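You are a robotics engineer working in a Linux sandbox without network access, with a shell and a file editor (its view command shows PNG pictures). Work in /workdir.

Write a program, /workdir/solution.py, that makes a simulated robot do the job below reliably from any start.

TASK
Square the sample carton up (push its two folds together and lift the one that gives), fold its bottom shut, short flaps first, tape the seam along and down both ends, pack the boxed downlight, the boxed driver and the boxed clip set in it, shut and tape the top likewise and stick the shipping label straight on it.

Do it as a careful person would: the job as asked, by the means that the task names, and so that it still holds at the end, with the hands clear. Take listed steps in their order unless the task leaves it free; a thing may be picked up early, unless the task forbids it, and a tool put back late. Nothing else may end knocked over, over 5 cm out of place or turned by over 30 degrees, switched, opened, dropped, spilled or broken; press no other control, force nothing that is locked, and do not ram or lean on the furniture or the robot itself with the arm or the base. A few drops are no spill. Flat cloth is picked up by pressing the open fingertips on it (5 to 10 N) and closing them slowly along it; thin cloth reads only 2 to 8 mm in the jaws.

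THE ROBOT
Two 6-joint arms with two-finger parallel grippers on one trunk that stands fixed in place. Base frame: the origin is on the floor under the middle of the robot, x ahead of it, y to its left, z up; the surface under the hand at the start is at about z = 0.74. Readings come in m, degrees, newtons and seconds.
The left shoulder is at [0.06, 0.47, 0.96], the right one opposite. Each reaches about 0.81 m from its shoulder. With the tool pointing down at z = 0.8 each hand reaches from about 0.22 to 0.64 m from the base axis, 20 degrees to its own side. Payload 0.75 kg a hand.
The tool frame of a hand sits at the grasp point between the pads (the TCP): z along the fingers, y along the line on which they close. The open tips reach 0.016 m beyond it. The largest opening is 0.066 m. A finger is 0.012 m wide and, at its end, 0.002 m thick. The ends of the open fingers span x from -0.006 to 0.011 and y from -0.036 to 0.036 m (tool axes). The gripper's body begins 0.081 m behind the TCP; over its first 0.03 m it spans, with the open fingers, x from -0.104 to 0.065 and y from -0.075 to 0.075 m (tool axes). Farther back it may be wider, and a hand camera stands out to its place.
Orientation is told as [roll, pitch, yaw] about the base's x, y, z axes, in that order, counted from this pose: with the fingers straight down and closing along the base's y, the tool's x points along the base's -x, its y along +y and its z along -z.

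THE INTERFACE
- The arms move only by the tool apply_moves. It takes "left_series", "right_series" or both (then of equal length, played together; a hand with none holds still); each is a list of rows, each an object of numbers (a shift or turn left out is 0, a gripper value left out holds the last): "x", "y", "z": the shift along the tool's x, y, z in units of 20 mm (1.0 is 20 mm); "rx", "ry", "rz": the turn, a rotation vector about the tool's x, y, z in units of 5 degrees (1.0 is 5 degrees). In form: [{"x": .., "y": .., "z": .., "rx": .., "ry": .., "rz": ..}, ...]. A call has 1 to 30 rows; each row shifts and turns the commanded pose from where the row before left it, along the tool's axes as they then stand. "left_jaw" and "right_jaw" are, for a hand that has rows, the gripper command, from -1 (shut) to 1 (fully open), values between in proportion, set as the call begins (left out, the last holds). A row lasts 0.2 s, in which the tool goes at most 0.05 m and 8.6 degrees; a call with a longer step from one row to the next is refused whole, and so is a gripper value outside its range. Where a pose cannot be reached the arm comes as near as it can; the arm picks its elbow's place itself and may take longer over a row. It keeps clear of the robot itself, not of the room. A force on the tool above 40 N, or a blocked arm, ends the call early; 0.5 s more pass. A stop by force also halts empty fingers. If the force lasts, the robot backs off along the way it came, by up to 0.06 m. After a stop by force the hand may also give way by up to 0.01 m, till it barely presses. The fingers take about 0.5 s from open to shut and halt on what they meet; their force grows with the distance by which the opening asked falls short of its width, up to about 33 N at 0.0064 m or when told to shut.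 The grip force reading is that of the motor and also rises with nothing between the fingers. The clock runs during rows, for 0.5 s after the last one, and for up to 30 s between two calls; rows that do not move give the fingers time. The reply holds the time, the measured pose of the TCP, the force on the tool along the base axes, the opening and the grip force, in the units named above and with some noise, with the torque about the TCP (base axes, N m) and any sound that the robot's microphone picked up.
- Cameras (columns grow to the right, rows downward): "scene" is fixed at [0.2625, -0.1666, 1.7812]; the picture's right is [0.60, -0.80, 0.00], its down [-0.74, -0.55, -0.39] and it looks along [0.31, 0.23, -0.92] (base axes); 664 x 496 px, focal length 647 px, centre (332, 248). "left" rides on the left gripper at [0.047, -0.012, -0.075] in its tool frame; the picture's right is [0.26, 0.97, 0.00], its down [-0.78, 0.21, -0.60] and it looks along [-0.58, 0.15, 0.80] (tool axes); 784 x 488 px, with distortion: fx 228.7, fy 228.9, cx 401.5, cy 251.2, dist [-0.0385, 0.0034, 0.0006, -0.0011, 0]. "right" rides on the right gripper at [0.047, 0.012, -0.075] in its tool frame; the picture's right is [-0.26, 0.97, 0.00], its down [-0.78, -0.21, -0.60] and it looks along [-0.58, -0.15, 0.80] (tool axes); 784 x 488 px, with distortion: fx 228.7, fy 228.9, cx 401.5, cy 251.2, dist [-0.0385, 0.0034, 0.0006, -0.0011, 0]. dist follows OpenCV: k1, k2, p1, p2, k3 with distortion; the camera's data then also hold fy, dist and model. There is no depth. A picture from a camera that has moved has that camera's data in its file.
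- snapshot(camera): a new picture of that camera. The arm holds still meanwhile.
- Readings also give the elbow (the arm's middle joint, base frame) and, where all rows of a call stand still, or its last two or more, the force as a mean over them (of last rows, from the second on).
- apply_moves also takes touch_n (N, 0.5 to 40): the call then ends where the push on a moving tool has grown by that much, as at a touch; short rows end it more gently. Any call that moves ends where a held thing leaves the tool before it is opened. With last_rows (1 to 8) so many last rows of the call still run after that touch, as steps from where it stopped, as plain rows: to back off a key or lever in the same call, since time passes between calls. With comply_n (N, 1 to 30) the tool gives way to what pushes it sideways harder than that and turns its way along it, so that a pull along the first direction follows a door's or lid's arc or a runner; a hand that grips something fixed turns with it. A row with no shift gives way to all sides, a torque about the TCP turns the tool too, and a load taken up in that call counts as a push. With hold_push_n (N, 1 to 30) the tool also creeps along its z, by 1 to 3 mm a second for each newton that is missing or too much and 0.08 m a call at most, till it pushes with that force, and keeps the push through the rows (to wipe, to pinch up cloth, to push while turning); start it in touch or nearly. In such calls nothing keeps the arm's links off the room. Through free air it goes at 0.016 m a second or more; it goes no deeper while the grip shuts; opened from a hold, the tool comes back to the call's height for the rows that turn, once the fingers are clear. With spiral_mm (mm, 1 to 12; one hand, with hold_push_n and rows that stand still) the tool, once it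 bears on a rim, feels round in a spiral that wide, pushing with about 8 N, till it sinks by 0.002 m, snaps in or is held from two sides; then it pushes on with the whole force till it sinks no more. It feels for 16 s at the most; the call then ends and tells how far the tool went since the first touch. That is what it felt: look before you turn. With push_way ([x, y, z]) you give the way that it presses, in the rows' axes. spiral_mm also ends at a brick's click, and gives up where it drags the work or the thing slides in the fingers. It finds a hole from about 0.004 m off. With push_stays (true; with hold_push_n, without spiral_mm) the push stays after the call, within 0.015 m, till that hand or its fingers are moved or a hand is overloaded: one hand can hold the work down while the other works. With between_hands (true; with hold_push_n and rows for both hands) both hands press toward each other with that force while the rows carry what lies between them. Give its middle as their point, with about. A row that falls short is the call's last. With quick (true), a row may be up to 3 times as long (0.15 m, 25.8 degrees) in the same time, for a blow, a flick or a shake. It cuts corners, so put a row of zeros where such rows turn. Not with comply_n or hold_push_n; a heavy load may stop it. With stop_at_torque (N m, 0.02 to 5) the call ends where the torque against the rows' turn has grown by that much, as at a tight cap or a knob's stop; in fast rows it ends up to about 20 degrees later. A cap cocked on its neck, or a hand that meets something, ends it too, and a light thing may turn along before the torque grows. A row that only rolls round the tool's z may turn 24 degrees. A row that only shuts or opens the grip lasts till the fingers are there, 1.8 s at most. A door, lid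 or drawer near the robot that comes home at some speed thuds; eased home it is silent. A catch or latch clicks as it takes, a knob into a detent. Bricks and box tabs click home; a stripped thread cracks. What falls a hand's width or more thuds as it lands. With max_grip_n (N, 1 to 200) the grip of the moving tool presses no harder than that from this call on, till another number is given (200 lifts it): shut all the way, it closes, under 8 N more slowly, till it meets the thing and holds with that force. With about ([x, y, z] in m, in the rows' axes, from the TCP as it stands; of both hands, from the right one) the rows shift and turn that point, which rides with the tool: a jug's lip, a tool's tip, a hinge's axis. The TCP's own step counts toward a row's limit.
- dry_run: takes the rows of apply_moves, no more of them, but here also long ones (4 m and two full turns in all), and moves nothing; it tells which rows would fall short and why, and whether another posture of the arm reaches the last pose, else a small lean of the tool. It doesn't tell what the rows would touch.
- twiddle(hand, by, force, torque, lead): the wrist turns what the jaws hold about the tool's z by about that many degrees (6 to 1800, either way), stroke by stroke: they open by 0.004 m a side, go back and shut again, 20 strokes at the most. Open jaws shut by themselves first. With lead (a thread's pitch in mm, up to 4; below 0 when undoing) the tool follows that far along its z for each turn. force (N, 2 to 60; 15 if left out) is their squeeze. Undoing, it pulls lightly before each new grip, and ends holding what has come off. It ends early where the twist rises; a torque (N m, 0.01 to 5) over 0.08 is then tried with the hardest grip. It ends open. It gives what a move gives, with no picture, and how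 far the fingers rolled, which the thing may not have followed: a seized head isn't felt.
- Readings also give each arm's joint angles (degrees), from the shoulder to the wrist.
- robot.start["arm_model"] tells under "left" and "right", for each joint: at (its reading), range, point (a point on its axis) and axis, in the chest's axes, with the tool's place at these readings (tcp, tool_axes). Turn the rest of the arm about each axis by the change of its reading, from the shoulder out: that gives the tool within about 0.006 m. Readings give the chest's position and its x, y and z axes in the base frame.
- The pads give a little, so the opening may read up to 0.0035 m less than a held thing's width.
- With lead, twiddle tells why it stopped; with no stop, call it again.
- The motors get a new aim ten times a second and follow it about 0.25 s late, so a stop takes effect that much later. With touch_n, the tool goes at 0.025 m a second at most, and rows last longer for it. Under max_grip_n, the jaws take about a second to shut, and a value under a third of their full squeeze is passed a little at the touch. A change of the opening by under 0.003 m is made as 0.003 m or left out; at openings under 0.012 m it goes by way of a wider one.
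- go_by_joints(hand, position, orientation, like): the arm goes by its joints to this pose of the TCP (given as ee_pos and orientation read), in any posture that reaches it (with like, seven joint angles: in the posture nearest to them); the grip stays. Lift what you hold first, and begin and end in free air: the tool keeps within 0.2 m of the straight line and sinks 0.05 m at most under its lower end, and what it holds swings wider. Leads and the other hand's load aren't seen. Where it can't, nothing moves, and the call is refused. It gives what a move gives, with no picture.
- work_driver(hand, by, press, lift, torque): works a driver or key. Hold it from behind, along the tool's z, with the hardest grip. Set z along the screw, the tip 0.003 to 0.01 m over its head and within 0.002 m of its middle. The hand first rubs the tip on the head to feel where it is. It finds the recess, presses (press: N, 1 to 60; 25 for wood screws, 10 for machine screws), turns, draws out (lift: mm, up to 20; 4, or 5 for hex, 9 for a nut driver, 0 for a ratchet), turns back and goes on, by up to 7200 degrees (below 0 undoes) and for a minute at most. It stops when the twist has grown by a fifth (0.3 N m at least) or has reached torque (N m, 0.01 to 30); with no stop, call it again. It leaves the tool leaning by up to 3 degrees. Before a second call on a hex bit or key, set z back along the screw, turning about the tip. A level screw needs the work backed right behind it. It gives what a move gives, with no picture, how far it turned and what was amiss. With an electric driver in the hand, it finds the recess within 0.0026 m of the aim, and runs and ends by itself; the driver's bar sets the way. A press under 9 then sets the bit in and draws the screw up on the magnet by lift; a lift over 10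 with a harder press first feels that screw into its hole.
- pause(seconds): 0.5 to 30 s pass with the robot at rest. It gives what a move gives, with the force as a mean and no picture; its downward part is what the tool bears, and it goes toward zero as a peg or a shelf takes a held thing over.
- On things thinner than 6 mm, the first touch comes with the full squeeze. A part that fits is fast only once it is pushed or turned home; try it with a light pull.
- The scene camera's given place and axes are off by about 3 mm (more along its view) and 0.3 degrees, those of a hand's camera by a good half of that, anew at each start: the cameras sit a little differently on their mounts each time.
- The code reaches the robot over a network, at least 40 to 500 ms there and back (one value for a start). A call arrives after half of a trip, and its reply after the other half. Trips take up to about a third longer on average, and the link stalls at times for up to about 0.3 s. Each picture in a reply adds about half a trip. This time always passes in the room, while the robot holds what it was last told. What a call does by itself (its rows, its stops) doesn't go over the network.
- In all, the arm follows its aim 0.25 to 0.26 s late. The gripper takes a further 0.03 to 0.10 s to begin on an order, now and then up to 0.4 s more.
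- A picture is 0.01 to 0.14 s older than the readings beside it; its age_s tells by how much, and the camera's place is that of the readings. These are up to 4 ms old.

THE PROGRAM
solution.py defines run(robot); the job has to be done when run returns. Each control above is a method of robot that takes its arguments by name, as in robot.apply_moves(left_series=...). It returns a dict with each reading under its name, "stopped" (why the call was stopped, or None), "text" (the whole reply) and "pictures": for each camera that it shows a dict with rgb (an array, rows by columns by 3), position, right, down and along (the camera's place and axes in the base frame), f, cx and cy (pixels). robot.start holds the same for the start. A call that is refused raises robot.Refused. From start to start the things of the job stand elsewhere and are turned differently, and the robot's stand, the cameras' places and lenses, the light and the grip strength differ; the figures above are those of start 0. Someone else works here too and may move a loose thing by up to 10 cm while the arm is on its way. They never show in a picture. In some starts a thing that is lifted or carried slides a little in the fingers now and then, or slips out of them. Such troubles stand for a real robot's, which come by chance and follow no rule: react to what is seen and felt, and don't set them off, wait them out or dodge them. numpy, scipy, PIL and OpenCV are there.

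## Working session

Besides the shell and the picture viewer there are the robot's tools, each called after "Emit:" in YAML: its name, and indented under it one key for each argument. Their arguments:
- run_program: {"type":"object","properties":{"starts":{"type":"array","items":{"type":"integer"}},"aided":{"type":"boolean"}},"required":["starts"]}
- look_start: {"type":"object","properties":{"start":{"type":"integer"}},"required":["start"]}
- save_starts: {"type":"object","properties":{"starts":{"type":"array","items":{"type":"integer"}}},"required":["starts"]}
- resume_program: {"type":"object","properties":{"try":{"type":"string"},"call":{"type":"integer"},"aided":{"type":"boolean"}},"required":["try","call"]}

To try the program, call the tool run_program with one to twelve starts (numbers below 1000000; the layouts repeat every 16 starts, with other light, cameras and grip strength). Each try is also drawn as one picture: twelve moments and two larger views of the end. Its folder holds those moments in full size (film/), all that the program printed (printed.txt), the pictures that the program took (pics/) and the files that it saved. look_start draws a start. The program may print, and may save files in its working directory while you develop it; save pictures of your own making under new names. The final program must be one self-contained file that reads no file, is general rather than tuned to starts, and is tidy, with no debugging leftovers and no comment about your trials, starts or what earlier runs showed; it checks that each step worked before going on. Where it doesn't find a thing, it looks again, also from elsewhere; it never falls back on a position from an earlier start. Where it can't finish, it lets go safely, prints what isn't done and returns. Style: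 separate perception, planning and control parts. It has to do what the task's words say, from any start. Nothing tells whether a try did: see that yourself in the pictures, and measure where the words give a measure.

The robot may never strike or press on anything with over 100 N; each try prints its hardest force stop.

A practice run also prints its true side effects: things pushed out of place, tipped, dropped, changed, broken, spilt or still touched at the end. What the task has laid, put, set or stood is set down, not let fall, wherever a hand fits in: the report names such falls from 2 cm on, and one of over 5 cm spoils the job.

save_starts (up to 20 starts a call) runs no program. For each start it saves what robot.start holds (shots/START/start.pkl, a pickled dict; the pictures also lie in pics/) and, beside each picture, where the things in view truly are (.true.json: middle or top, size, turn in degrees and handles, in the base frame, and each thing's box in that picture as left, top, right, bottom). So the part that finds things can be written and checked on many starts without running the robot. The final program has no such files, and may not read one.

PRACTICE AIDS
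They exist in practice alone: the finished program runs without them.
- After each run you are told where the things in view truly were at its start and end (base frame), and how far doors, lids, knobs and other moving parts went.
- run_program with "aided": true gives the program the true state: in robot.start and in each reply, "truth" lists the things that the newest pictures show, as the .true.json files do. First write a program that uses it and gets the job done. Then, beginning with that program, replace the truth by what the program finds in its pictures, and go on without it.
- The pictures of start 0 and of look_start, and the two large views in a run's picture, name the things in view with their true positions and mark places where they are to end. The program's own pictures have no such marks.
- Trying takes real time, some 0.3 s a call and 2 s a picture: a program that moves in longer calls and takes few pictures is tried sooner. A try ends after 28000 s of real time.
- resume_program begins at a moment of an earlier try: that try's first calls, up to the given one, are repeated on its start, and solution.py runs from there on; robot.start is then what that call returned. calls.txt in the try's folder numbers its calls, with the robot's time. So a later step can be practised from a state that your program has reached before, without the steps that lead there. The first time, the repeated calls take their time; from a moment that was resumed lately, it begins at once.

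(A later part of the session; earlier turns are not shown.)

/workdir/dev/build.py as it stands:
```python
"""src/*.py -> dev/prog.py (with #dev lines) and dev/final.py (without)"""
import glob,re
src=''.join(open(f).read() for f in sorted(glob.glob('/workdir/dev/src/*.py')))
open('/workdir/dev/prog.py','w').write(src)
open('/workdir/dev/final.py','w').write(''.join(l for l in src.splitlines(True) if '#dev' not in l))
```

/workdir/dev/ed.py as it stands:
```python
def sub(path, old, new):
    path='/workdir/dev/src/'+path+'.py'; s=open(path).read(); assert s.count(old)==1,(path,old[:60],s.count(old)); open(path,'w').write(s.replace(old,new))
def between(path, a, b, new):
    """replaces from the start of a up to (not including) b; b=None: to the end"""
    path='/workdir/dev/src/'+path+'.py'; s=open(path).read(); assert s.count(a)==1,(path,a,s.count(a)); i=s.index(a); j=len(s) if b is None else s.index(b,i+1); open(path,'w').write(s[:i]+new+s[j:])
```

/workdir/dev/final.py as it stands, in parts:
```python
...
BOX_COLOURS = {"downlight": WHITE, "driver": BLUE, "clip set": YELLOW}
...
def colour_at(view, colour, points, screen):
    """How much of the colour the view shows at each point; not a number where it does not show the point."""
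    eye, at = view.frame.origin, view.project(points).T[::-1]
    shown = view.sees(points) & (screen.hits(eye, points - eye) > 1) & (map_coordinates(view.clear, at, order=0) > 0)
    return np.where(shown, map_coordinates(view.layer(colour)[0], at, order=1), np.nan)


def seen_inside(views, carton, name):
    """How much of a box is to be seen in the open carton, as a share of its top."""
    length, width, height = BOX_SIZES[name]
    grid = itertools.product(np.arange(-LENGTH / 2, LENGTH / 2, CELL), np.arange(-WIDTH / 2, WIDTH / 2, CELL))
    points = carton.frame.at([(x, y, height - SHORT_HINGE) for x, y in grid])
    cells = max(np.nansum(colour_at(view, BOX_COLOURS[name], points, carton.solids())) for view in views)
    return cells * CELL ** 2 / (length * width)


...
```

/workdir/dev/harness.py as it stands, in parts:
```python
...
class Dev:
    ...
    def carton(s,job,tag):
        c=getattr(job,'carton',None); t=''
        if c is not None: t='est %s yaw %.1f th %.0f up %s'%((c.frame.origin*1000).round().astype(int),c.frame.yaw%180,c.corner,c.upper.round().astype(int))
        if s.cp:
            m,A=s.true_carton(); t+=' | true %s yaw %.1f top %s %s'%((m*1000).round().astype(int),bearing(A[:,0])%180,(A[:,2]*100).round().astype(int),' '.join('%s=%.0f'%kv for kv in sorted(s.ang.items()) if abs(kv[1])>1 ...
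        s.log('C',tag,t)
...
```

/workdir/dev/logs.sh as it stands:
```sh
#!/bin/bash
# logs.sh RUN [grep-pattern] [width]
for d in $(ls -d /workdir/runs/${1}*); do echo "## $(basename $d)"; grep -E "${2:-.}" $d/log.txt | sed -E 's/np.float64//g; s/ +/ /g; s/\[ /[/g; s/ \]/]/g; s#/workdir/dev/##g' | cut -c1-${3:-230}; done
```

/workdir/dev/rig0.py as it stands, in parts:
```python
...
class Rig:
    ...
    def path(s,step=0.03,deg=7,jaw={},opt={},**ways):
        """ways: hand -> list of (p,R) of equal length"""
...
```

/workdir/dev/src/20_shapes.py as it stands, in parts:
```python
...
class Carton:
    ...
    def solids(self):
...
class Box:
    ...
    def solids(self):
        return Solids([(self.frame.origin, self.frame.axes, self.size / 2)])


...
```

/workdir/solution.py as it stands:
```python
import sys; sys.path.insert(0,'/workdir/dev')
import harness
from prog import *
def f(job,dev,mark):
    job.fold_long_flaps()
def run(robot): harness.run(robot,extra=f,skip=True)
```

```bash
        self.see_carton()
        DEV.hands(self, "held")  #dev
        self.check_shut()

    def check_shut(self):
        if min(self.carton.upper[LONG]) < 80:
            self.expected = [self.carton.with_flaps(90, 90, 45, 45)]
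            raise Trouble("the long flaps are not shut")

    # ---- taping

    def seal(self):
        """Shuts the long flaps and tapes them."""
        if self.left.parked:
            self.fold_long_flaps()
            DEV.here(self, "tape")  #dev
        self.persist(self.tape_seam, ("right",), 2)
        self.persist(self.return_gun, ("right",))
        self.expected = [self.carton.with_flaps(90, 90, *long) for long in ((90, 90), (45, 90), (90, 45), (45, 45))]
        self.see_carton()
        self.check_shut()

    def plan_gun_lift(self):
        def spare(lift):
            path = lift.taking()
            return max((self.right.spare(path, joints) for joints in self.right.postures(path[0])[1:]), default=0.0)

        lifts = (GunLift(self.scene.gun, *lean, sweep) for lean in GUN_LEANS for sweep in GUN_SWEEPS)
        lift = first_good(lifts, spare, 6.0)
        DEV.log("   lift", lift.lean, lift.pitch, lift.sweep, spare(lift))  #dev
        if spare(lift) < 1 or self.scene.gun.axes[2, 2] < 0:
            raise OutOfReach("the tape gun lies so that it cannot be taken")
        return lift

    def take_gun(self):
        """Takes the gun by its handle, with the wrist flipped."""
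        rig, arm, known = self.rig, self.right, self.see_gun()
        rig.swing("right", arm.postures(self.plan_gun_lift().grip(0.13))[1])
        rig.grip("right", WIDEST)
        if norm(self.see_gun(rig.look_around("right")).origin - known.origin) > 0.015:
            raise Trouble("the tape gun has been moved")
        lift = self.gun_lift = self.plan_gun_lift()
        rig.move(right=[lift.grip(0.13), lift.grip(0.06)], settle=True, jaws={"right": GUN_OPENING})
        rig.move(right=[lift.grip()] * 3, speed=0.06)
        DEV.hands(self, "at gun")  #dev
        rig.grip("right", 0.0)
        self.gun_home, self.hang, arm.tool = self.gun_home or lift.gun, lift.hang, gun_as_tool(lift.hang, 90)
        arm.load, arm.weight, arm.weight_centre = "tape gun", GUN_WEIGHT, GUN_GRIP.local(GUN_BALANCE)
        rig.move(right=lift.rollers(), speed=0.1)
        self.see_held_gun()

    def return_gun(self):
        """Sees to it that the gun lies where it was taken from."""
        def is_home():
            return norm(self.gun_home.offset_to(self.see_gun()) / ([0.035] * 3 + [22] * 3)) < 1

        if not self.right.load:
            if is_home():
                return
            self.take_gun()
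        self.put_gun_back()
        self.park("right")
        if not is_home():
            raise Trouble("the tape gun does not lie in its place")

    def put_gun_back(self):
        rig, arm, lift = self.rig, self.right, replace(self.gun_lift, gun=self.gun_home)
        away = [self.carton.frame @ roller for roller in plan_leaving_seam()]
        ahead = self.carton.frame.local(arm.aim.origin)
        if ahead[1] < 0.1:
            rise = arm.aim.pushing().shifted(Z * max(0.0, LID + 0.04 - ahead[2]))
            rig.move(right=[rise] + away[1 if ahead[0] > 0 else 2:])
        self.see_held_gun()
        DEV.gun(self, "back")  #dev
        arm.tool = FINGERTIP
        ways = (replace(lift, sweep=sweep, lean=lift.lean + more).laying(self.hang) for more in (0, 4) for sweep in GUN_SWEEPS)
        path = first_good(ways, arm.spare, 4.0)
        DEV.log("   lay", arm.spare(path))  #dev
        rig.move(right=path[:2], settle=True)
        rig.move(right=path[2:], speed=0.06)
        self.scene.gun = lift.gun
        arm.unload()
        rig.move(right=[arm.aim] * 2)
        rig.grip("right", GUN_OPENING)
        rig.move(right=[arm.aim.shifted(0.13 * Z).turned(turn(lift.gun.axes[:, 0], 6) @ turn(lift.gun.axes[:, 1], -6))])

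    def tape_wall(self, end):
        """Runs the roller along an end wall, and presses harder wherever the tape is not heard to unroll."""
        rig, stops = self.rig, WALL_STOPS[end]
        for drift in WALL_DRIFTS[end]:
            self.see_held_gun()
            frame, pry = self.carton.frame @ Frame(-drift * Y), 9
            z = min(stops[0], -0.012)
            rig.move(right=[frame @ on_wall(end, z, gap=0.008)], speed=0.05, settle=True)
            DEV.gun(self, "ready")  #dev
            rig.heard.clear()
            rig.move(right=[frame @ on_wall(end, z, 0, 4.5)], speed=0.04)
            for count, z in enumerate(stops, 1):
                for pry in range(pry, 25, 3):
                    rig.move(right=[frame @ on_wall(end, z, pry, 4.5)] * 2, speed=0.03)
                    if rig.times_heard("rip") >= count:
                        break
                DEV.gun(self, "z %.0f pry %d rips %d" % (z * 1000, pry, rig.times_heard("rip")))  #dev
                if not rig.times_heard("rip"):
                    break
                pry = max(pry, 15)
            rig.move(right=[frame @ on_wall(end, z, pry / 3, gap=0.01)], speed=0.05)
            self.see_held_gun()
            if rig.times_heard("rip"):
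                return
        raise Trouble("the tape does not take")

    def tape_top(self):
        """Runs the roller along the seam. The left hand gives way to it once the tape holds the flaps."""
        rig, arm, frame = self.rig, self.right, self.carton.frame
        rig.heard.clear()
        rig.move(right=[frame @ on_top(-END - 0.012, gap=0.012, slope=95), frame @ on_top(0.014 - END, gap=0.012)], speed=0.08)
        self.see_held_gun()
        rig.move(right=[frame @ on_top(0.014 - END, gap=0.008)], speed=0.05, settle=True)
        seam = frame.shifted(-Z * rig.press(-Z, right=frame @ on_top(0.014 - END, 9))["right"])
        DEV.gun(self, "on top")  #dev
        rig.move(right=[seam @ on_top(-0.04, 9)], speed=0.03)
        DEV.gun(self, "third rips %d" % rig.times_heard("rip"))  #dev
        rig.move(left=[frame @ holding_seam(0).shifted([0.01, 0, 0.02]), frame @ holding_aside(up=0.02)], settle=True)
        rig.press(-Z, left=frame @ holding_aside(8))
        rig.move(right=[seam @ on_top(END - 0.04, 9)], speed=0.03)
        height = arm.aim.origin[2]
        self.see_held_gun()
        seam = seam.shifted(Z * (arm.aim.origin[2] - height))
        rig.move(right=[seam @ on_top(END - 0.002, 9)], speed=0.03)
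        DEV.gun(self, "end rips %d" % rig.times_heard("rip"))  #dev
        rig.move(right=[frame @ on_top(END - 0.002, gap=0.01)], speed=0.05)

    def tape_seam(self):
        """Tapes the shut flaps that the left hand holds: up one end, along the seam and down the other end."""
        rig, frame = self.rig, self.carton.frame
        self.take_gun()
        rig.move(right=[frame @ on_wall(-1, z, gap=gap) for z, gap in ((0.03, 0.04), (-0.045, 0.015))])
        self.tape_wall(-1)
        self.tape_top()
        rig.move(left=[self.left.aim.pushing(-18 * Z)], speed=0.03)
        rig.move(right=[frame @ on_wall(1, z, gap=gap) for z, gap in ((0.018, 0.0), (0.0, 0.01))], speed=0.08)
        self.tape_wall(1)
        rig.move(right=[frame @ plan_leaving_seam()[0]], speed=0.08)
        rig.move(left=[frame @ holding_aside(up=up) for up in (0.0, 0.06)])
        self.park("left")

    # ---- packing

    def pack(self, name):
        """Packs a box, unless it has slipped into the carton already, and sees that it is in there."""
        if seen_inside(self.rig.look_around(), self.carton, name) < 0.3:
            self.place_carton(choose_packing_place(self.scene), 180)
            self.put_in(name, *self.plan_putting_in(name))
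            inside = seen_inside(self.rig.look_around("left"), self.carton, name)
            DEV.things("inside %.2f" % inside, "boxed")  #dev
            self.park("left")
            if inside < 0.3:
                raise Trouble(f"the {name} is not to be seen in the carton")
        del self.scene.boxes[name]

    def plan_putting_in(self, name):
        """The grip on a box and its turn in the carton. A box that does not lie handy is first set so."""
        for _ in range(3):
            plan = plan_packing(self.see_box(name), name, self.carton, self.scene.obstacles(but=name) + self.carton.solids())
            if plan:
                return plan
            zone = Solids([block([-0.17, -0.15, -0.1], [0.17, 0.15, 0.1])]).placed(self.carton.frame)
            if not (self.set_aside(name, zone) or self.draw_in(name)):
                break
            self.park("left")
        raise OutOfReach(f"the {name} cannot be taken so that it goes into the carton")

    def put_in(self, name, grip, turned):
        rig = self.rig
        self.pick_box("left", name, grip)
        rig.move(left=[over_carton(self.left.aim)])
        self.see_carton()
        size = self.scene.boxes[name].size
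        way_in = plan_way_in(self.carton, berth(self.carton, name, size, turned) @ grip)
        rig.move(left=carrying("left", self.left.aim, way_in[0]))
        rig.move(left=way_in[1:2], speed=0.06, settle=True)
        rig.move(left=way_in[2:], speed=0.04)
        DEV.peek(self, "in", name)  #dev
        rig.grip("left", size[1] + 0.007)
        self.left.unload()
        rig.move(left=way_in[2:3], speed=0.05)
        if name == "downlight":
            shove = plan_shoving(self.carton, way_in[-1])
            rig.move(left=shove[:1], speed=0.05)
            rig.move(left=shove[1:], speed=0.04, jaws={"left": 0.0})
            way_in = plan_way_in(self.carton, shove[-1])
        rig.move(left=way_in[1::-1], speed=0.08)

    # ---- the label

    def take_label(self):
        """Peels the label off its feeder, and makes the hinge of its pinched third the tool."""
        rig, arm = self.rig, self.right
        grip = self.label_grip = plan_label_grip(arm, self.scene, self.carton)
        lay = [frame @ grip.tips for frame in grip.laying(self.carton.frame @ LABEL_PLACE)]
        self.approach("right", grip.taking(self.scene.label) + grip.peeling(self.scene.label) + lay, LABEL_OPENING)
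        known, self.scene.label = self.scene.label, self.see_label(self.scene.label, rig.look_around("right"))
        if norm(self.scene.label.origin - known.origin) > 0.015:
            raise Trouble("the label has been moved")
        take = grip.taking(self.scene.label)
        rig.move(right=take[:3], speed=0.1, settle=True)
        rig.move(right=take[3:], speed=0.04, settle=True)
        DEV.peek(self, "at label", "shipping")  #dev
        rig.grip("right", 0.0)
        rig.move(right=grip.peeling(self.scene.label), speed=0.04)
        arm.tool = FINGERTIP @ grip.tips.inverse()

    def lay_label(self):
        """Lays the label along the carton's top, beside the seam. The left hand holds it there while the right one leaves."""
        rig, arm = self.rig, self.right
        self.take_label()
        self.see_carton()
        grip, place = self.label_grip, self.carton.frame @ LABEL_PLACE
        lay = grip.laying(place)
        rig.move(right=lay[:2], speed=0.1, settle=True)
        find = partial(fit_held_label, held=arm.pose, droops=LABEL_DROOPS, screen=self.carton.solids())
        arm.tool = arm.tcp.inverse() @ self.search("label in the hand", find, place.origin)
        DEV.things("held, goal %s %.1f" % ((place.origin * 1000).round(), place.yaw), "shipping")  #dev
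        rig.move(right=lay[1:2], speed=0.04, settle=True)
        rig.move(right=lay[2:], speed=0.02)
        arm.unload()
        self.dab(place, [(THIRD, 0.0), (0.01, 0.0), (0.028, 0.0)])
        rig.grip("right", 0.012)
        leave = grip.leaving(arm.aim)
        rig.move(right=leave[:2], speed=0.02)
        DEV.peek(self, "out", "shipping")  #dev
        rig.move(right=leave[2:])
        self.park("right")

    def press_label(self):
        self.dab(self.carton.frame @ LABEL_PLACE, [(x * THIRD, y) for y in (0.0, 0.024, -0.024) for x in (0, -1.1, 1.1)])
        self.rig.move(left=[self.left.aim.pushing().shifted(0.07 * Z)])
        self.park("left")
        self.see_carton()
        label = self.see_label(self.carton.frame @ LABEL_PLACE)
        if abs(wrap(label.yaw - self.carton.frame.yaw, 180)) > 8:
            raise Trouble("the label lies askew")

    def dab(self, label, spots):
        """Presses the left fingertips on one spot of the label after another, and stays on the last."""
        rig = self.rig
        if self.left.parked:
            self.approach("left", [dabbing(label, *spots[0], up=0.08), dabbing(label, THIRD), dabbing(label, -THIRD)], 0.0)
        else:
            rig.move(left=[self.left.aim.pushing().shifted(0.012 * Z)], speed=0.04)
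        rig.move(left=[dabbing(label, *spots[0], up=0.012)], settle=True)
        label = label.shifted(-Z * rig.press(-Z, left=dabbing(label, *spots[0], 8))["left"])
        path = [self.left.aim]
        for spot in spots[1:]:
            path += [path[-1].pushing().shifted(0.01 * Z), dabbing(label, *spot, up=0.01)] + [dabbing(label, *spot, 8)] * 3
        rig.move(left=path[1:], speed=0.04)


def run(robot):
    job = Job(robot)
    steps = job.steps()
    for done, (_, step) in enumerate(steps):
        try:
            job.persist(step)
        except Exception:
            print("Not done:", "; ".join(words for words, _ in steps[done:]))
            return
    print("The carton is packed, taped and labelled.")
EOF
cat > /tmp/e.py <<'EOF'
from ed import *
sub('42_plan_room','def choose_packing_place(scene):','''def pressing_flat(place, up, force):
    """Both hands' fingertips on the flat carton, near its folds."""
    frame = standing(*place[:2], TABLE + 0.012 + up, place[2] - 90)
    return [frame @ Frame(spot, turn(X, lean) @ DOWN, -force * Z)
            for spot, lean in (([-0.045, 0.175, 0], -6), ([0.0, -0.11, 0], 0))]


def choose_packing_place(scene):''')
sub('47_plan_tape','GUN_WEIGHT, GUN_BALANCE = 4.5, np.array([0.02, -0.01, 0.0])','GUN_WEIGHT, GUN_BALANCE, GUN_OPENING = 4.5, np.array([0.02, -0.01, 0.0]), 0.044')
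s=open('/workdir/dev/harness.py').read()
s=s.replace("""            step=job.steps()[index]
            if step.__name__==until: break
            step(); index+=1
            dev.mark(job,index,job.steps()[index].__name__ if index<len(job.steps()) else 'end')""","""            words,step=job.steps()[index]; dev.index=index
            if until and until in words: break
            job.persist(step,tries=tries); index+=1
            dev.mark(job,index,job.steps()[index][0] if index<len(job.steps()) else 'end')""")
s=s.replace("def run(robot,until=None,extra=None,skip=False):","def run(robot,until=None,extra=None,skip=False,tries=3):")
s=s.replace("    def key(s,r):","""    def here(s,job,name): s.mark(job,s.index,name)
    def trouble(s,job):
        e=sys.exc_info()[1]; s.log('TROUBLE',type(e).__name__,str(e)[:200],' '.join('%s:%d'%(f.name,f.lineno) for f in traceback.extract_tb(e.__traceback__)[1:6])); s.hands(job)
    def key(s,r):""")
s=s.replace("except Exception: dev.log('EXC',''.join(traceback.format_exc().splitlines(True)[-9:]))","except Exception: dev.log('EXC',traceback.format_exc().splitlines()[-1])")
s=s.replace("            if r.get('heard'): d.log('HEARD',r['heard'])","            if r.get('heard'): d.log('HEARD',str(r['heard']).replace('a rip','R')[:160])")
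s=s.replace("dev.log('END real %.0f s'%(time.time()-t0))","dev.log('END real %.0f s cpu %.0f s'%(time.time()-t0,time.process_time()))")
open('/workdir/dev/harness.py','w').write(s)
s=open('/workdir/dev/dry.py').read()
s=s.replace("def grip(s,hand,opening,most=None):","def grip(s,hand,opening):")
s=s.replace("    def look(s,c): return None","    def look(s,c): return None\n    def look_around(s,*h): return [None]")
s=s.replace("s.carton=flat_carton(*s.flat); s.extra_init()","s.carton=flat_carton(*s.flat); s.expected=[]; s.gun_home=None; s.extra_init()")
i=s.index("    def see_carton(s,make"); j=s.index("    def see_box(")
s=s[:i]+"    def see_carton(s): s.carton,s.expected=(s.expected+[s.carton])[0],[]\n    def persist(s,step,*a): return step()\n"+s[j:]
s=s.replace("for step in job.steps():","for words,step in job.steps():").replace("step.__name__","words")
s=s.replace("(only is None or words in only)","(only is None or any(o in words for o in only))")
open('/workdir/dev/dry.py','w').write(s)
s=open('/workdir/dev/dry_more.py').read()
s=s.replace("def see_gun(s): s.pries=0","def see_gun(s,*a): s.pries=0").replace("_pack=Job.pack_box\ndef pack_box(s,name):","_pack=Job.put_in\ndef put_in(s,name,*p):").replace("_pack(s,name);","_pack(s,name,*p); s.carton.inside=name;").replace("DryJob.pack_box=pack_box","DryJob.put_in=put_in\nprog.seen_inside=lambda views,carton,name:1.0*(getattr(carton,'inside',None)==name)")
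s=s.replace("if FROM: DryJob.tape_seam=lambda s:(","if FROM: DryJob.return_gun=lambda s:None; DryJob.tape_seam=lambda s:(").replace("lambda views,held,droops:held","lambda views,held,droops,screen:held").replace("stick_label","lay_label").replace("DryJob.steps=lambda s:[lambda:only_label(s),s.lay_label]","DryJob.steps=lambda s:[('',lambda:only_label(s)),('label',s.lay_label),('press',s.press_label)]")
open('/workdir/dev/dry_more.py','w').write(s)
EOF
./py /tmp/e.py; python3 dev/build.py; (./py dev/dry.py 0,1,2,3,4,5,6,7 > /tmp/d1.txt 2>&1 &  ./py dev/dry.py 8,9,10,11,12,13,14,15 > /tmp/d2.txt 2>&1; wait); cat /tmp/d1.txt /tmp/d2.txt | grep -E "^[0-9]|FAIL|Error|File" | cut -c1-330; grep -A9 "^5 " /tmp/d1.txt | cut -c1-260
```

```text
dev/src/47_plan_tape.py:52:def gun_as_tool(hang, most=(10, 9, 30)):
0 work [418. -39.] l:dri    label grip LabelGrip(pitch=16, skew=15) 1.2440047239907857 988s/16s 
1 work [385. -40.] l:dri l:cli    label grip LabelGrip(pitch=16, skew=0) 1.5407490166069238 1019s/17s 
2 work [385. -40.] l:dow l:cli r:dri l:dri    label grip LabelGrip(pitch=16, skew=0) 1.9294662270170717 1044s/19s 
3 work [385. -40.] l:dri    label grip LabelGrip(pitch=16, skew=0) 1.9294662270170717 982s/15s 
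4 work [385. -40.] l:dow l:dri    label grip LabelGrip(pitch=16, skew=15) 1.2440047239907877 1000s/16s 
5 work [385.  11.] l:dow    label grip LabelGrip(pitch=34, skew=15) 1.0676548500154623 984s/17s 
6 work [385. -40.] l:dow l:dri l:cli    label grip LabelGrip(pitch=16, skew=0) 1.9294662270170717 1021s/17s 
7 work [385. -40.] l:dow l:dri l:cli    label grip LabelGrip(pitch=16, skew=0) 1.9294662270170717 1026s/18s 
8 work [385. -40.] l:dri    label grip LabelGrip(pitch=16, skew=15) 1.2440047239907877 991s/17s 
9 work [385. -40.] l:dow l:cli    label grip LabelGrip(pitch=16, skew=0) 1.9294662270170717 1020s/17s 
10 work [385. -40.] l:dow l:dri    label grip LabelGrip(pitch=16, skew=15) 1.0893141125596397 1019s/18s 
11 work [385. -40.] l:cli    label grip LabelGrip(pitch=16, skew=0) 1.8366190446734518 999s/16s 
12 work [418. -40.] l:dri l:dow    label grip LabelGrip(pitch=16, skew=0) 1.9332734232676982 1044s/17s 
13 work [385. -40.] l:dow l:dri l:cli    label grip LabelGrip(pitch=16, skew=15) 1.2440047239907877 1020s/17s 
14 work [385. -40.] l:dow l:dri    label grip LabelGrip(pitch=28, skew=0) 1.5816895204965127 1004s/17s 
15 work [385. -40.] l:dri l:cli    label grip LabelGrip(pitch=16, skew=15) 1.2440047239907877 1005s/17s 
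5 work [385.  11.] l:dow    label grip LabelGrip(pitch=34, skew=15) 1.0676548500154623 984s/17s 
    folding the bottom's short flaps: hands 2 (fold_short_flaps:2410)
    shutting and taping the bottom: hands 4 (press:1947), G left 10 (tape_top:2600), r sing 5 (tape_top:2602)
    packing the downlight: l carton 2 (put_in:2667)
    packing the driver: l carton 2 (put_in:2659)
    packing the clip set: l carton -1 (put_in:2659)
    folding the top's short flaps: hands 4 (fold_short_flaps:2410)
    shutting and taping the top: hands 4 (press:1947), l fixt 8 (bend_far_flap:2445), G left 10 (tape_top:2600), G fixt 2 (tape_seam:2620)
    laying the label on: r carton -1 (lay_label:2702), hands 11 (dab:2733), r fixt 8 (lay_label:2707)
6 work [385. -40.] l:dow l:dri l:cli    label grip LabelGrip(pitch=16, skew=0) 1.9294662270170717 1021s/17s 
```

```bash
cd /workdir; cat > /tmp/e.py <<'EOF'
from ed import *
sub('30_perception','max(np.nansum(colour_at(view, BOX_COLOURS[name], points, carton.solids())) for view in views)','max((colour_at(view, BOX_COLOURS[name], points, carton.solids()) > 0.6).sum() for view in views)')
EOF
./py /tmp/e.py; python3 dev/build.py; cat > dev/stub.py <<'EOF'
import sys; sys.path.insert(0,'/workdir/dev')
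import harness
def run(robot): harness.run(robot,tries=2)
EOF
cp dev/stub.py solution.py
```

```text
(no output)
```

Emit:
run_program:
  starts: [1,17,5]
  aided: true

```text
start 1: the program ran to its end; ended at 1946 s after 1028 calls; force stops 0; side effects: none; picture: runs/090_start1/film.png
truly, at the start (base frame, m): sample carton middle [0.471, 0.014, 0.742], turned -125.0 degrees; boxed downlight middle [0.456, 0.383, 0.761], turned -96.0 degrees; sample carton inside top [0.434, 0.04, 0.828], turned -125.0 degrees; boxed driver middle [0.34, 0.224, 0.756], turned 52.0 degrees; boxed clip set middle [0.237, 0.282, 0.755], turned -101.0 degrees; shipping label middle [0.686, -0.228, 0.815], turned -74.0 degrees; sample carton back bottom flap middle [0.296, -0.071, 0.752], turned to 0.0 degrees (shut 90.0, open 0.0); sample carton right bottom flap middle [0.279, -0.102, 0.745], turned to -0.0 degrees (shut 90.0, open 0.0); sample carton left bottom flap middle [0.417, 0.094, 0.749], turned to 0.0 degrees (shut 90.0, open 0.0); sample carton back wall middle [0.373, -0.125, 0.752], turned to 178.0 degrees (shut 90.0, open 0.0); sample carton front bottom flap middle [0.394, 0.068, 0.742], turned to 0.0 degrees (shut 90.0, open 0.0); sample carton back top flap middle [0.45, -0.179, 0.752], turned to 0.0 degrees (shut 90.0, open 0.0); sample carton left wall middle [0.491, 0.043, 0.749], turned to 2.0 degrees (shut 90.0, open 0.0); sample carton front top flap middle [0.547, -0.04, 0.742], turned to 0.0 degrees (shut 90.0, open 0.0); sample carton left top flap middle [0.564, -0.009, 0.749], turned to 0.0 degrees (shut 90.0, open 0.0)
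truly, at the end (base frame, m): sample carton middle [0.345, -0.117, 0.792], turned 151.0 degrees; shipping label middle [0.358, -0.075, 0.845], turned -117.0 degrees; red tape gun middle [0.456, -0.439, 0.769], turned -5.0 degrees
truly, parts that move: sample carton back bottom flap turns from 90 (shut) to 0 (open) degrees: 0 at the start, -0.4 to 90.4 on the way, 90 at the end; sample carton right bottom flap turns from 90 (shut) to 0 (open) degrees: -0 at the start, -0 to 154.7 on the way, 89.7 at the end; sample carton left bottom flap turns from 90 (shut) to 0 (open) degrees: 0 at the start, 0 to 153.9 on the way, 89.7 at the end; sample carton back wall turns from 90 (shut) to 0 (open) degrees: 178 at the start, 45 to 178 on the way, 92.2 at the end; sample carton front bottom flap turns from 90 (shut) to 0 (open) degrees: 0 at the start, -0.1 to 90.4 on the way, 90 at the end; sample carton back top flap turns from 90 (shut) to 0 (open) degrees: 0 at the start, -5.7 to 90.3 on the way, 89.9 at the end; sample carton left wall turns from 90 (shut) to 0 (open) degrees: 2 at the start, 2 to 135 on the way, 87.8 at the end; sample carton front top flap turns from 90 (shut) to 0 (open) degrees: 0 at the start, -2.4 to 90.3 on the way, 90.1 at the end
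Trouble: a move was stopped: stopped in row 4 (left hand): the held thing left the tool; the commanded pose is now the measured one

start 17: the program ran to its end; ended at 1933 s after 885 calls; force stops 0; side effects: none; picture: runs/090_start17/film.png
truly, at the start (base frame, m): sample carton middle [0.471, 0.014, 0.742], turned -125.0 degrees; boxed downlight middle [0.457, 0.383, 0.761], turned -96.0 degrees; sample carton inside top [0.434, 0.04, 0.828], turned -125.0 degrees; boxed driver middle [0.34, 0.224, 0.756], turned 52.0 degrees; shipping label middle [0.686, -0.228, 0.815], turned -74.0 degrees; sample carton back bottom flap middle [0.296, -0.071, 0.752], turned to 0.0 degrees (shut 90.0, open 0.0); sample carton back wall middle [0.373, -0.125, 0.752], turned to 178.0 degrees (shut 90.0, open 0.0); sample carton right bottom flap middle [0.279, -0.102, 0.745], turned to -0.0 degrees (shut 90.0, open 0.0); sample carton right wall middle [0.353, -0.154, 0.745], turned to 2.0 degrees (shut 90.0, open 0.0); sample carton back top flap middle [0.45, -0.179, 0.752], turned to 0.0 degrees (shut 90.0, open 0.0); sample carton right top flap middle [0.426, -0.205, 0.745], turned to -0.0 degrees (shut 90.0, open 0.0); sample carton front bottom flap middle [0.394, 0.068, 0.742], turned to 0.0 degrees (shut 90.0, open 0.0); sample carton left bottom flap middle [0.417, 0.094, 0.749], turned to 0.0 degrees (shut 90.0, open 0.0); sample carton left wall middle [0.491, 0.043, 0.749], turned to 2.0 degrees (shut 90.0, open 0.0); sample carton front top flap middle [0.547, -0.04, 0.742], turned to 0.0 degrees (shut 90.0, open 0.0); sample carton left top flap middle [0.564, -0.009, 0.749], turned to 0.0 degrees (shut 90.0, open 0.0)
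truly, at the end (base frame, m): sample carton middle [0.345, -0.11, 0.792], turned 150.0 degrees; shipping label middle [0.686, -0.228, 0.815], turned -74.0 degrees
truly, parts that move: sample carton back bottom flap turns from 90 (shut) to 0 (open) degrees: 0 at the start, -0.2 to 90.4 on the way, 90 at the end; sample carton back wall turns from 90 (shut) to 0 (open) degrees: 178 at the start, 45 to 178 on the way, 92.3 at the end; sample carton right bottom flap turns from 90 (shut) to 0 (open) degrees: -0 at the start, -0 to 153.5 on the way, 89.7 at the end; sample carton right wall turns from 90 (shut) to 0 (open) degrees: 2 at the start, 2 to 135 on the way, 87.7 at the end; sample carton back top flap turns from 90 (shut) to 0 (open) degrees: 0 at the start, -1.3 to 90.3 on the way, 57.1 at the end; sample carton right top flap turns from 90 (shut) to 0 (open) degrees: -0 at the start, -0 to 124.4 on the way, 89.5 at the end; sample carton front bottom flap turns from 90 (shut) to 0 (open) degrees: 0 at the start, 0 to 90.4 on the way, 90 at the end; sample carton left bottom flap turns from 90 (shut) to 0 (open) degrees: 0 at the start, 0 to 155.1 on the way, 89.7 at the end
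Trouble: a move was stopped: stopped in row 4 (left hand): the held thing left the tool; the commanded pose is now the measured one
Trouble: the tape gun does not lie in its place
Trouble: a move was stopped: stopped in row 20 (right hand): the held thing left the tool; the commanded pose is now the measured one
Trouble: the tape gun lies so that it cannot be taken
Trouble: the tape gun lies so that it cannot be taken
Trouble: the tape gun lies so that it cannot be taken
Trouble: the tape gun lies so that it cannot be taken
Trouble: the tape gun lies so that it cannot be taken

start 5: the program ran to its end; ended at 1923 s after 836 calls; force stops 0; side effects: none; picture: runs/090_start5/film.png
truly, at the start (base frame, m): sample carton middle [0.375, 0.131, 0.742], turned -90.0 degrees; boxed downlight middle [0.588, 0.186, 0.761], turned -106.0 degrees; sample carton inside top [0.33, 0.131, 0.828], turned -90.0 degrees; boxed driver middle [0.493, 0.364, 0.756], turned 97.0 degrees; boxed clip set middle [0.281, 0.358, 0.755], turned -4.0 degrees; shipping label middle [0.61, -0.154, 0.815], turned -90.0 degrees; sample carton back wall middle [0.375, -0.039, 0.752], turned to 178.0 degrees (shut 90.0, open 0.0); sample carton back bottom flap middle [0.281, -0.039, 0.752], turned to 0.0 degrees (shut 90.0, open 0.0); sample carton back top flap middle [0.469, -0.039, 0.752], turned to 0.0 degrees (shut 90.0, open 0.0); sample carton front bottom flap middle [0.281, 0.131, 0.742], turned to 0.0 degrees (shut 90.0, open 0.0); sample carton left wall middle [0.375, 0.166, 0.749], turned to 2.0 degrees (shut 90.0, open 0.0); sample carton left bottom flap middle [0.285, 0.166, 0.749], turned to 0.0 degrees (shut 90.0, open 0.0); sample carton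 front top flap middle [0.469, 0.131, 0.742], turned to 0.0 degrees (shut 90.0, open 0.0); sample carton left top flap middle [0.465, 0.166, 0.749], turned to 0.0 degrees (shut 90.0, open 0.0); red tape gun middle [0.399, -0.307, 0.769], turned 5.0 degrees; label feeder middle [0.636, -0.154, 0.777], turned -90.0 degrees
truly, at the end (base frame, m): sample carton middle [0.345, -0.072, 0.792], turned 150.0 degrees; shipping label middle [0.365, -0.029, 0.845], turned -120.0 degrees; red tape gun middle [0.398, -0.305, 0.769], turned 6.0 degrees
truly, parts that move: sample carton back wall turns from 90 (shut) to 0 (open) degrees: 178 at the start, 45 to 178 on the way, 92.2 at the end; sample carton back bottom flap turns from 90 (shut) to 0 (open) degrees: 0 at the start, -0.1 to 90.4 on the way, 89.9 at the end; sample carton back top flap turns from 90 (shut) to 0 (open) degrees: 0 at the start, -4 to 90.3 on the way, 89.7 at the end; sample carton front bottom flap turns from 90 (shut) to 0 (open) degrees: 0 at the start, 0 to 90.3 on the way, 90 at the end; sample carton left wall turns from 90 (shut) to 0 (open) degrees: 2 at the start, 2 to 135 on the way, 87.8 at the end; sample carton left bottom flap turns from 90 (shut) to 0 (open) degrees: 0 at the start, 0 to 152.4 on the way, 89.7 at the end; sample carton front top flap turns from 90 (shut) to 0 (open) degrees: 0 at the start, -1.9 to 90.3 on the way, 90 at the end; sample carton left top flap turns from 90 (shut) to 0 (open) degrees: 0 at the start, 0 to 123 on the way, 89.8 at the end
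```

```bash
cd /workdir; cp dev/final.py /workdir/dev/final_090.py; dev/logs.sh 090 "TROUBLE|ELSEW|END|inside|cal |SETTLE|REFUS|slide" 250; dev/logs.sh 090_start17 . 250 | sed -n '/before tape/,$p' | grep -v "HEARD.*rip" | awk '/MARK before (turning|packing the d|packing the c|folding the top)/{print; next} {print}' | grep -E "G |hand|gun|TROUBLE|lift|lay|MARK|HEARD" | cut -c1-215 | head -70
```

```text
## 090_start1
65/96 cal [423.2 -56.6 54.4] [98 16 73 100 100 100 100 100 100 100 99 100 100 100 100 98 100 100 100 100 98 100] [1.4 0.6 -0.6 -4.9 0.4 -1.1] [-1.5 0.1 -0.1 2. 1.4 -0.5]
104/160 TROUBLE Trouble a move was stopped: stopped in row 4 (left hand): the held thing left the tool; the commanded pose is now the measured one make_room:2194 <genexpr>:2194 set_aside:2213 transfer:2247 pick_box:2264
164/255 ELSEWHERE flat carton right 69/69 doubt 0.7 [71]
200/341 ELSEWHERE carton right 10/10 doubt 1.4 [10, 10, 10]
211/356 slide 0.0
260/509 ELSEWHERE carton right 26/26 doubt 1.1 [27, 3]
293/617 ELSEWHERE carton right 2/2 doubt 7.8 [2, 2, 2, 2]
320/660 ELSEWHERE carton right 34/38 doubt 2.4 [33, 15, 0]
523/1027 SETTLE left 0.008 [-0.3 -1.1 4.1] [4.7 -1.6 -3.8]
538/1064 ELSEWHERE carton left 53/61 doubt 1.9 [50, -5]
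575/1107 ELSEWHERE carton right 51/51 doubt 4.2 [53]
603/1153 T inside 0.75 boxed downlight [355 -26 768] yaw 173.0 tilt 0 boxed driver [320 361 756] yaw -29.0 tilt 0 boxed clip set [259 280 755] yaw -179.0 tilt 0
641/1203 T inside 1.01 boxed downlight [357 -32 768] yaw 174.0 tilt 0 boxed driver [313 43 763] yaw -1.0 tilt 0 boxed clip set [259 280 755] yaw -179.0 tilt 0
679/1258 T inside 1.11 boxed downlight [358 -36 768] yaw 177.0 tilt 0 boxed driver [314 42 763] yaw 0.0 tilt 0 boxed clip set [425 43 762] yaw -1.0 tilt 0
686/1276 SETTLE right 0.008 [-2.1 -1.5 -5.9] [-6.3 -7.8 -0.4]
697/1292 ELSEWHERE carton right 52/56 doubt 1.9 [52, 3, 11]
727/1396 ELSEWHERE carton right 2/2 doubt 12.0 [2, 2, 2, 2]
753/1438 ELSEWHERE carton right 39/39 doubt 1.2 [40, 8, 4]
965/1827 ELSEWHERE label in the hand left 49/53 doubt 1.4 [48]
983/1858 SETTLE left 0.008 [1.3 -0.7 3.8] [-1.3 0.6 0.1]
1012/1927 ELSEWHERE carton right 2/2 doubt 10.8 [2]
1028/1946 END real 1422 s cpu 80 s
## 090_start17
65/113 cal [422. -54.2 54.6] [100 70 93 100 100 100 100 100 100 100 100 100 100 100 100 100 100 100 100 100 96 100] [1.2 0.4 -0.6 -4.7 0.4 -0.7] [-1.1 0.1 -0. 1.9 1.4 -0.5]
99/179 TROUBLE Trouble a move was stopped: stopped in row 4 (left hand): the held thing left the tool; the commanded pose is now the measured one make_room:2194 <genexpr>:2194 set_aside:2213 transfer:2247 pick_box:2264
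190/373 ELSEWHERE carton right 21/22 doubt 7.7 [21, -3, -4]
201/392 slide 0.0
330/812 ELSEWHERE carton right 7/7 doubt 10.4 [7, 7, 3, 3, 6]
454/1035 TROUBLE Trouble the tape gun does not lie in its place return_gun:2540
503/1122 SETTLE left 0.008 [-2. -1.4 4.2] [-3.1 1.3 2.5]
504/1124 SETTLE left 0.008 [0.4 -1.6 6.] [6.6 -3.1 -2.9]
519/1163 ELSEWHERE carton left 64/75 doubt 1.9 [60, -13]
554/1212 ELSEWHERE carton right 27/28 doubt 7.3 [27]
582/1264 T inside 0.71 boxed downlight [357 -27 768] yaw 174.0 tilt 0 boxed driver [320 359 756] yaw -29.0 tilt 0 boxed clip set [260 278 755] yaw 179.0 tilt 0
622/1328 T inside 1.01 boxed downlight [361 -36 768] yaw 177.0 tilt 0 boxed driver [316 40 763] yaw -1.0 tilt 0 boxed clip set [260 278 755] yaw 179.0 tilt 0
631/1335 ELSEWHERE clip set left 65/77 doubt 1.4 [61]
672/1421 T inside 1.04 boxed downlight [363 -40 768] yaw 177.0 tilt 0 boxed driver [317 37 763] yaw -1.0 tilt 0 boxed clip set [424 39 762] yaw 3.0 tilt 0
707/1549 ELSEWHERE carton right 19/23 doubt 1.7 [17, 17, 16, 8]
787/1754 ELSEWHERE carton right 4/4 doubt 10.3 [4, 4, 4, 4, 4]
812/1801 TROUBLE Trouble a move was stopped: stopped in row 20 (right hand): the held thing left the tool; the commanded pose is now the measured one tape_seam:2613 take_gun:2525 move:1902 play:1920 check:1927
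818/1811 ELSEWHERE carton right 4/4 doubt 10.4 [4]
832/1831 TROUBLE OutOfReach the tape gun lies so that it cannot be taken tape_seam:2613 take_gun:2514 plan_gun_lift:2508
832/1831 TROUBLE OutOfReach the tape gun lies so that it cannot be taken seal:2493 persist:2028 tape_seam:2613 take_gun:2514 plan_gun_lift:2508
863/1900 ELSEWHERE carton right 4/4 doubt 10.3 [4, 4, 4, 4, 4]
877/1920 TROUBLE OutOfReach the tape gun lies so that it cannot be taken tape_seam:2613 take_gun:2514 plan_gun_lift:2508
881/1920 TROUBLE OutOfReach the tape gun lies so that it cannot be taken tape_seam:2613 take_gun:2514 plan_gun_lift:2508
881/1920 TROUBLE OutOfReach the tape gun lies so that it cannot be taken seal:2493 persist:2028 tape_seam:2613 take_gun:2514 plan_gun_lift:2508
885/1933 END real 1299 s cpu 66 s
## 090_start5
65/115 cal [376.2 45.3 90.] [99 99 100 100 100 100 100 100 100 100 100 100 100 100 99 100 100 100 100 100 100 100] [0.2 0.4 -0.1 -1.1 -0.1 0.4] [0.7 0.1 -0.2 -2.5 -0.1 0.5]
80/148 SETTLE left 0.008 [2.8 -0.4 4.9] [8.9 -4.1 -1.4]
81/149 SETTLE left 0.008 [-3.1 0.1 -6.9] [-5.1 2.4 -0.4]
104/194 SETTLE right 0.008 [-1.8 3.4 1.4] [-1.6 -1.6 -1.7]
143/296 slide 0.04
318/806 SETTLE right 0.008 [-1.4 1.2 -3.9] [1.1 0.1 -1.1]
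347/866 SETTLE right 0.008 [0.4 2.1 4.4] [-0.1 6.7 -5.6]
435/1036 SETTLE left 0.008 [1.8 0.1 4.1] [4.2 -1.4 -1.7]
460/1084 T inside 0.81 boxed downlight [359 -25 768] yaw 174.0 tilt 0 boxed driver [493 364 756] yaw 97.0 tilt 0 boxed clip set [281 358 755] yaw -4.0 tilt 0
499/1153 T inside 1.04 boxed downlight [361 -30 768] yaw 177.0 tilt 0 boxed driver [322 50 763] yaw -1.0 tilt 0 boxed clip set [281 358 755] yaw -4.0 tilt 0
542/1227 T inside 1.05 boxed downlight [361 -33 768] yaw 179.0 tilt 0 boxed driver [321 50 763] yaw 0.0 tilt 0 boxed clip set [428 49 762] yaw 180.0 tilt 0
800/1837 SETTLE left 0.008 [0.8 -1.2 5.4] [5.4 -5.8 -1.6]
836/1923 END real 1357 s cpu 71 s
342/834 === MARK before tape
344/834 T est [450. -433. 769.] -6 red tape gun [451 -434 769] yaw -6.0 tilt 0
344/834 lift 10 7 -20 8.611308313916169
349/842 T est [448. -432. 769.] -6 red tape gun [451 -434 769] yaw -6.0 tilt 0
349/842 lift 10 7 -20 8.733248238696973
354/853 at gun l [341 -24 936] miss [-8 -5 0 0 0 -1] F [-2 -3 7] op 66 q [66 24 85 -22 45 50] | r [395 -441 747] miss [1 -1 1 0 0 0] F [-6 0 6] op 44 q [-1 26 119 -166 -44 -9] |
359/864 in hand [-0.4 0.3 0.2 -6.5 -4.7 -0.8] 201 256
363/872 in hand [0.3 0.1 -0.2 -6.2 -4.6 -0.5] 150 182
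367/879 G ready true [-143 13 -43] est [-143 10 -42] aim [-143 9 -42] turn [-0.1 0.3 -0.2] F [-4 -5 -6] tw 0.04 op 20.7 box [388 -36 876] 152 q [21 27 94 -53 -48 62]
371/885 G z -42 pry 9 rips 2 true [-134 15 -43] est [-110 11 -25] aim [-109 9 -24] turn [-0.1 0.3 8.4] F [-8 -4 -6] tw -0.89 op 22.8 box [388 -35 876] 152 q [22 25 95 -53 -46 71]
374/890 G z -23 pry 15 rips 3 true [-134 16 -24] est [-97 11 7] aim [-94 9 8] turn [-0.1 0.4 13.9] F [-5 0 -7] tw -0.93 op 24.8 box [387 -35 876] 152 q [22 23 94 -57 -43 81]
377/894 G z -3 pry 15 rips 4 true [-128 11 3] est [-92 9 35] aim [-94 9 28] turn [-0.2 1. 13.5] F [-5 -1 -5] tw -0.41 op 24.8 box [387 -35 876] 152 q [22 21 92 -60 -42 86]
381/898 in hand [5.1 -0.8 1.1 -3.1 -0. 0.8] 153 210
385/904 in hand [4.5 -1. 1.6 -3. 0.3 0.1] 130 214
393/917 G on top true [-112 3 9] est [-109 -1 9] aim [-109 0 10] turn [-0. 0.1 0.] F [-2 -1 8] tw -0.14 op 20.7 box [387 -35 876] 152 q [35 10 101 -53 -34 38]
396/922 G third rips 2 true [-48 6 8] est [-46 1 10] aim [-40 0 9] turn [0.1 -0.3 -0.1] F [-4 -3 6] tw -0.11 op 20.7 box [387 -35 876] 152 q [44 5 108 -36 -29 21]
405/943 in hand [4.4 -0.9 1.6 -3.7 -0.7 0.1] 111 198
408/949 G end rips 6 true [110 -1 9] est [114 -3 10] aim [121 0 10] turn [0.1 -0.4 0.7] F [-3 2 5] tw -0.14 op 20.7 box [386 -38 876] 152 q [71 3 111 24 -30 -34]
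414/958 in hand [4.7 -0.2 1.4 -4.2 -2.1 -1.1] 101 233
420/970 G ready true [141 -5 -13] est [144 0 -13] aim [143 0 -12] turn [-0.4 2. 0.6] F [3 -4 -6] tw 0.30 op 20.7 box [386 -38 876] 152 q [93 20 107 40 -51 -88]
424/976 G z -8 pry 9 rips 1 true [137 10 -21] est [114 0 8] aim [114 0 15] turn [0.4 -2. -9.8] F [6 -4 -8] tw 1.05 op 23.1 box [386 -38 876] 152 q [92 20 108 38 -51 -95]
427/980 G z -27 pry 15 rips 2 true [135 7 -26] est [109 0 14] aim [103 0 13] turn [0.3 -1.5 -13.] F [5 0 -3] tw 1.16 op 24.7 box [386 -39 876] 152 q [92 21 109 36 -53 -98]
430/984 G z -48 pry 15 rips 3 true [135 7 -46] est [109 -1 -7] aim [103 0 -8] turn [0.3 -1.6 -13.] F [6 -1 -2] tw 0.98 op 24.7 box [386 -39 876] 152 q [92 23 109 34 -55 -96]
434/988 in hand [5.8 -0.2 2.2 2.7 -3.7 -14.7] 124 185
435/993 HEARD snap
442/1008 in hand [6.2 -0.8 3.5 4. -7.4 -6.2] 170 217
443/1008 G back true [-109 173 63] est [-108 174 64] aim [-107 172 67] turn [-0. 0.2 0.1] F [2 2 -6] tw 0.23 op 21.6 box [385 -40 876] 152 q [25 -22 128 -72 -46 31]
443/1008 lay 8.835993831472052
454/1035 T est [500. -437. 769.] -5 red tape gun [501 -438 769] yaw -5.0 tilt 0
454/1035 TROUBLE Trouble the tape gun does not lie in its place return_gun:2540
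460/1035 T est [500. -437. 769.] -5 red tape gun [501 -438 769] yaw -5.0 tilt 0
463/1035 T est [500. -437. 769.] -5 red tape gun [501 -438 769] yaw -5.0 tilt 0
463/1035 lift 10 7 -20 6.816551008639095
469/1052 T est [498. -437. 769.] -6 red tape gun [501 -438 769] yaw -5.0 tilt 0
469/1052 lift 10 7 -20 6.953804716896769
472/1061 at gun r [444 -446 747] miss [-1 0 1 0 0 0] F [-6 0 6] op 44 q [-1 32 107 -168 -50 -6] |
477/1071 in hand [0.8 -0. 0.8 -6.3 -4.9 -1.1] 190 246
479/1071 in hand [0.7 -0.1 0.7 -6.3 -4.9 -1.1] 195 250
480/1071 G back true [-442 314 -38] est [-449 299 -38] aim [-451 303 -33] turn [-0. 0.2 -0.2] F [-5 -1 -7] tw 0.23 op 20.7 box [385 -40 876] 152 q [-22 22 108 -81 -90 0]
480/1071 lay 8.660217540984462
493/1101 T est [449. -434. 769.] -3 red tape gun [451 -435 769] yaw -3.0 tilt 0
497/1106 === MARK before turning the carton over
531/1184 === MARK before packing the downlight
585/1273 === MARK before packing the driver
625/1335 === MARK before packing the clip set
675/1430 === MARK before folding the top's short flaps
719/1570 === MARK before shutting and taping the top
799/1775 === MARK before tape
801/1775 T est [450. -434. 769.] -3 red tape gun [451 -435 769] yaw -3.0 tilt 0
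801/1775 lift 10 7 -20 7.9570906155438195
806/1785 T est [448. -434. 769.] -4 red tape gun [451 -435 769] yaw -3.0 tilt 0
806/1785 lift 10 7 -20 8.029425266859988
810/1794 at gun l [342 -27 852] miss [-10 -7 1 0 1 -1] F [-2 -3 8] op 66 q [66 31 91 -30 33 60] | r [396 -445 747] miss [1 -1 1 0 0 0] F [-6 0 6] op 44 q [-1 26 119 -167 -44 -10] |
812/1801 STOPPED stopped in row 20 (right hand): the held thing left the tool; the commanded pose is now the measured one
812/1801 TROUBLE Trouble a move was stopped: stopped in row 20 (right hand): the held thing left the tool; the commanded pose is now the measured one tape_seam:2613 take_gun:2525 move:1902 play:1920 check:1927
832/1831 T est [570. -328. 769.] -88 red tape gun [571 -329 769] yaw -89.0 tilt 0
832/1831 lift 7 7 -20 -inf
832/1831 TROUBLE OutOfReach the tape gun lies so that it cannot be taken tape_seam:2613 take_gun:2514 plan_gun_lift:2508
832/1831 TROUBLE OutOfReach the tape gun lies so that it cannot be taken seal:2493 persist:2028 tape_seam:2613 take_gun:2514 plan_gun_lift:2508
875/1920 === MARK before tape
877/1920 T est [570. -328. 769.] -88 red tape gun [571 -329 769] yaw -89.0 tilt 0
877/1920 lift 7 7 -20 -inf
877/1920 TROUBLE OutOfReach the tape gun lies so that it cannot be taken tape_seam:2613 take_gun:2514 plan_gun_lift:2508
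881/1920 T est [570. -328. 769.] -88 red tape gun [571 -329 769] yaw -89.0 tilt 0
881/1920 lift 7 7 -20 -inf
881/1920 TROUBLE OutOfReach the tape gun lies so that it cannot be taken tape_seam:2613 take_gun:2514 plan_gun_lift:2508
881/1920 TROUBLE OutOfReach the tape gun lies so that it cannot be taken seal:2493 persist:2028 tape_seam:2613 take_gun:2514 plan_gun_lift:2508
885/1933 EXC prog.OutOfReach: the tape gun lies so that it cannot be taken
```

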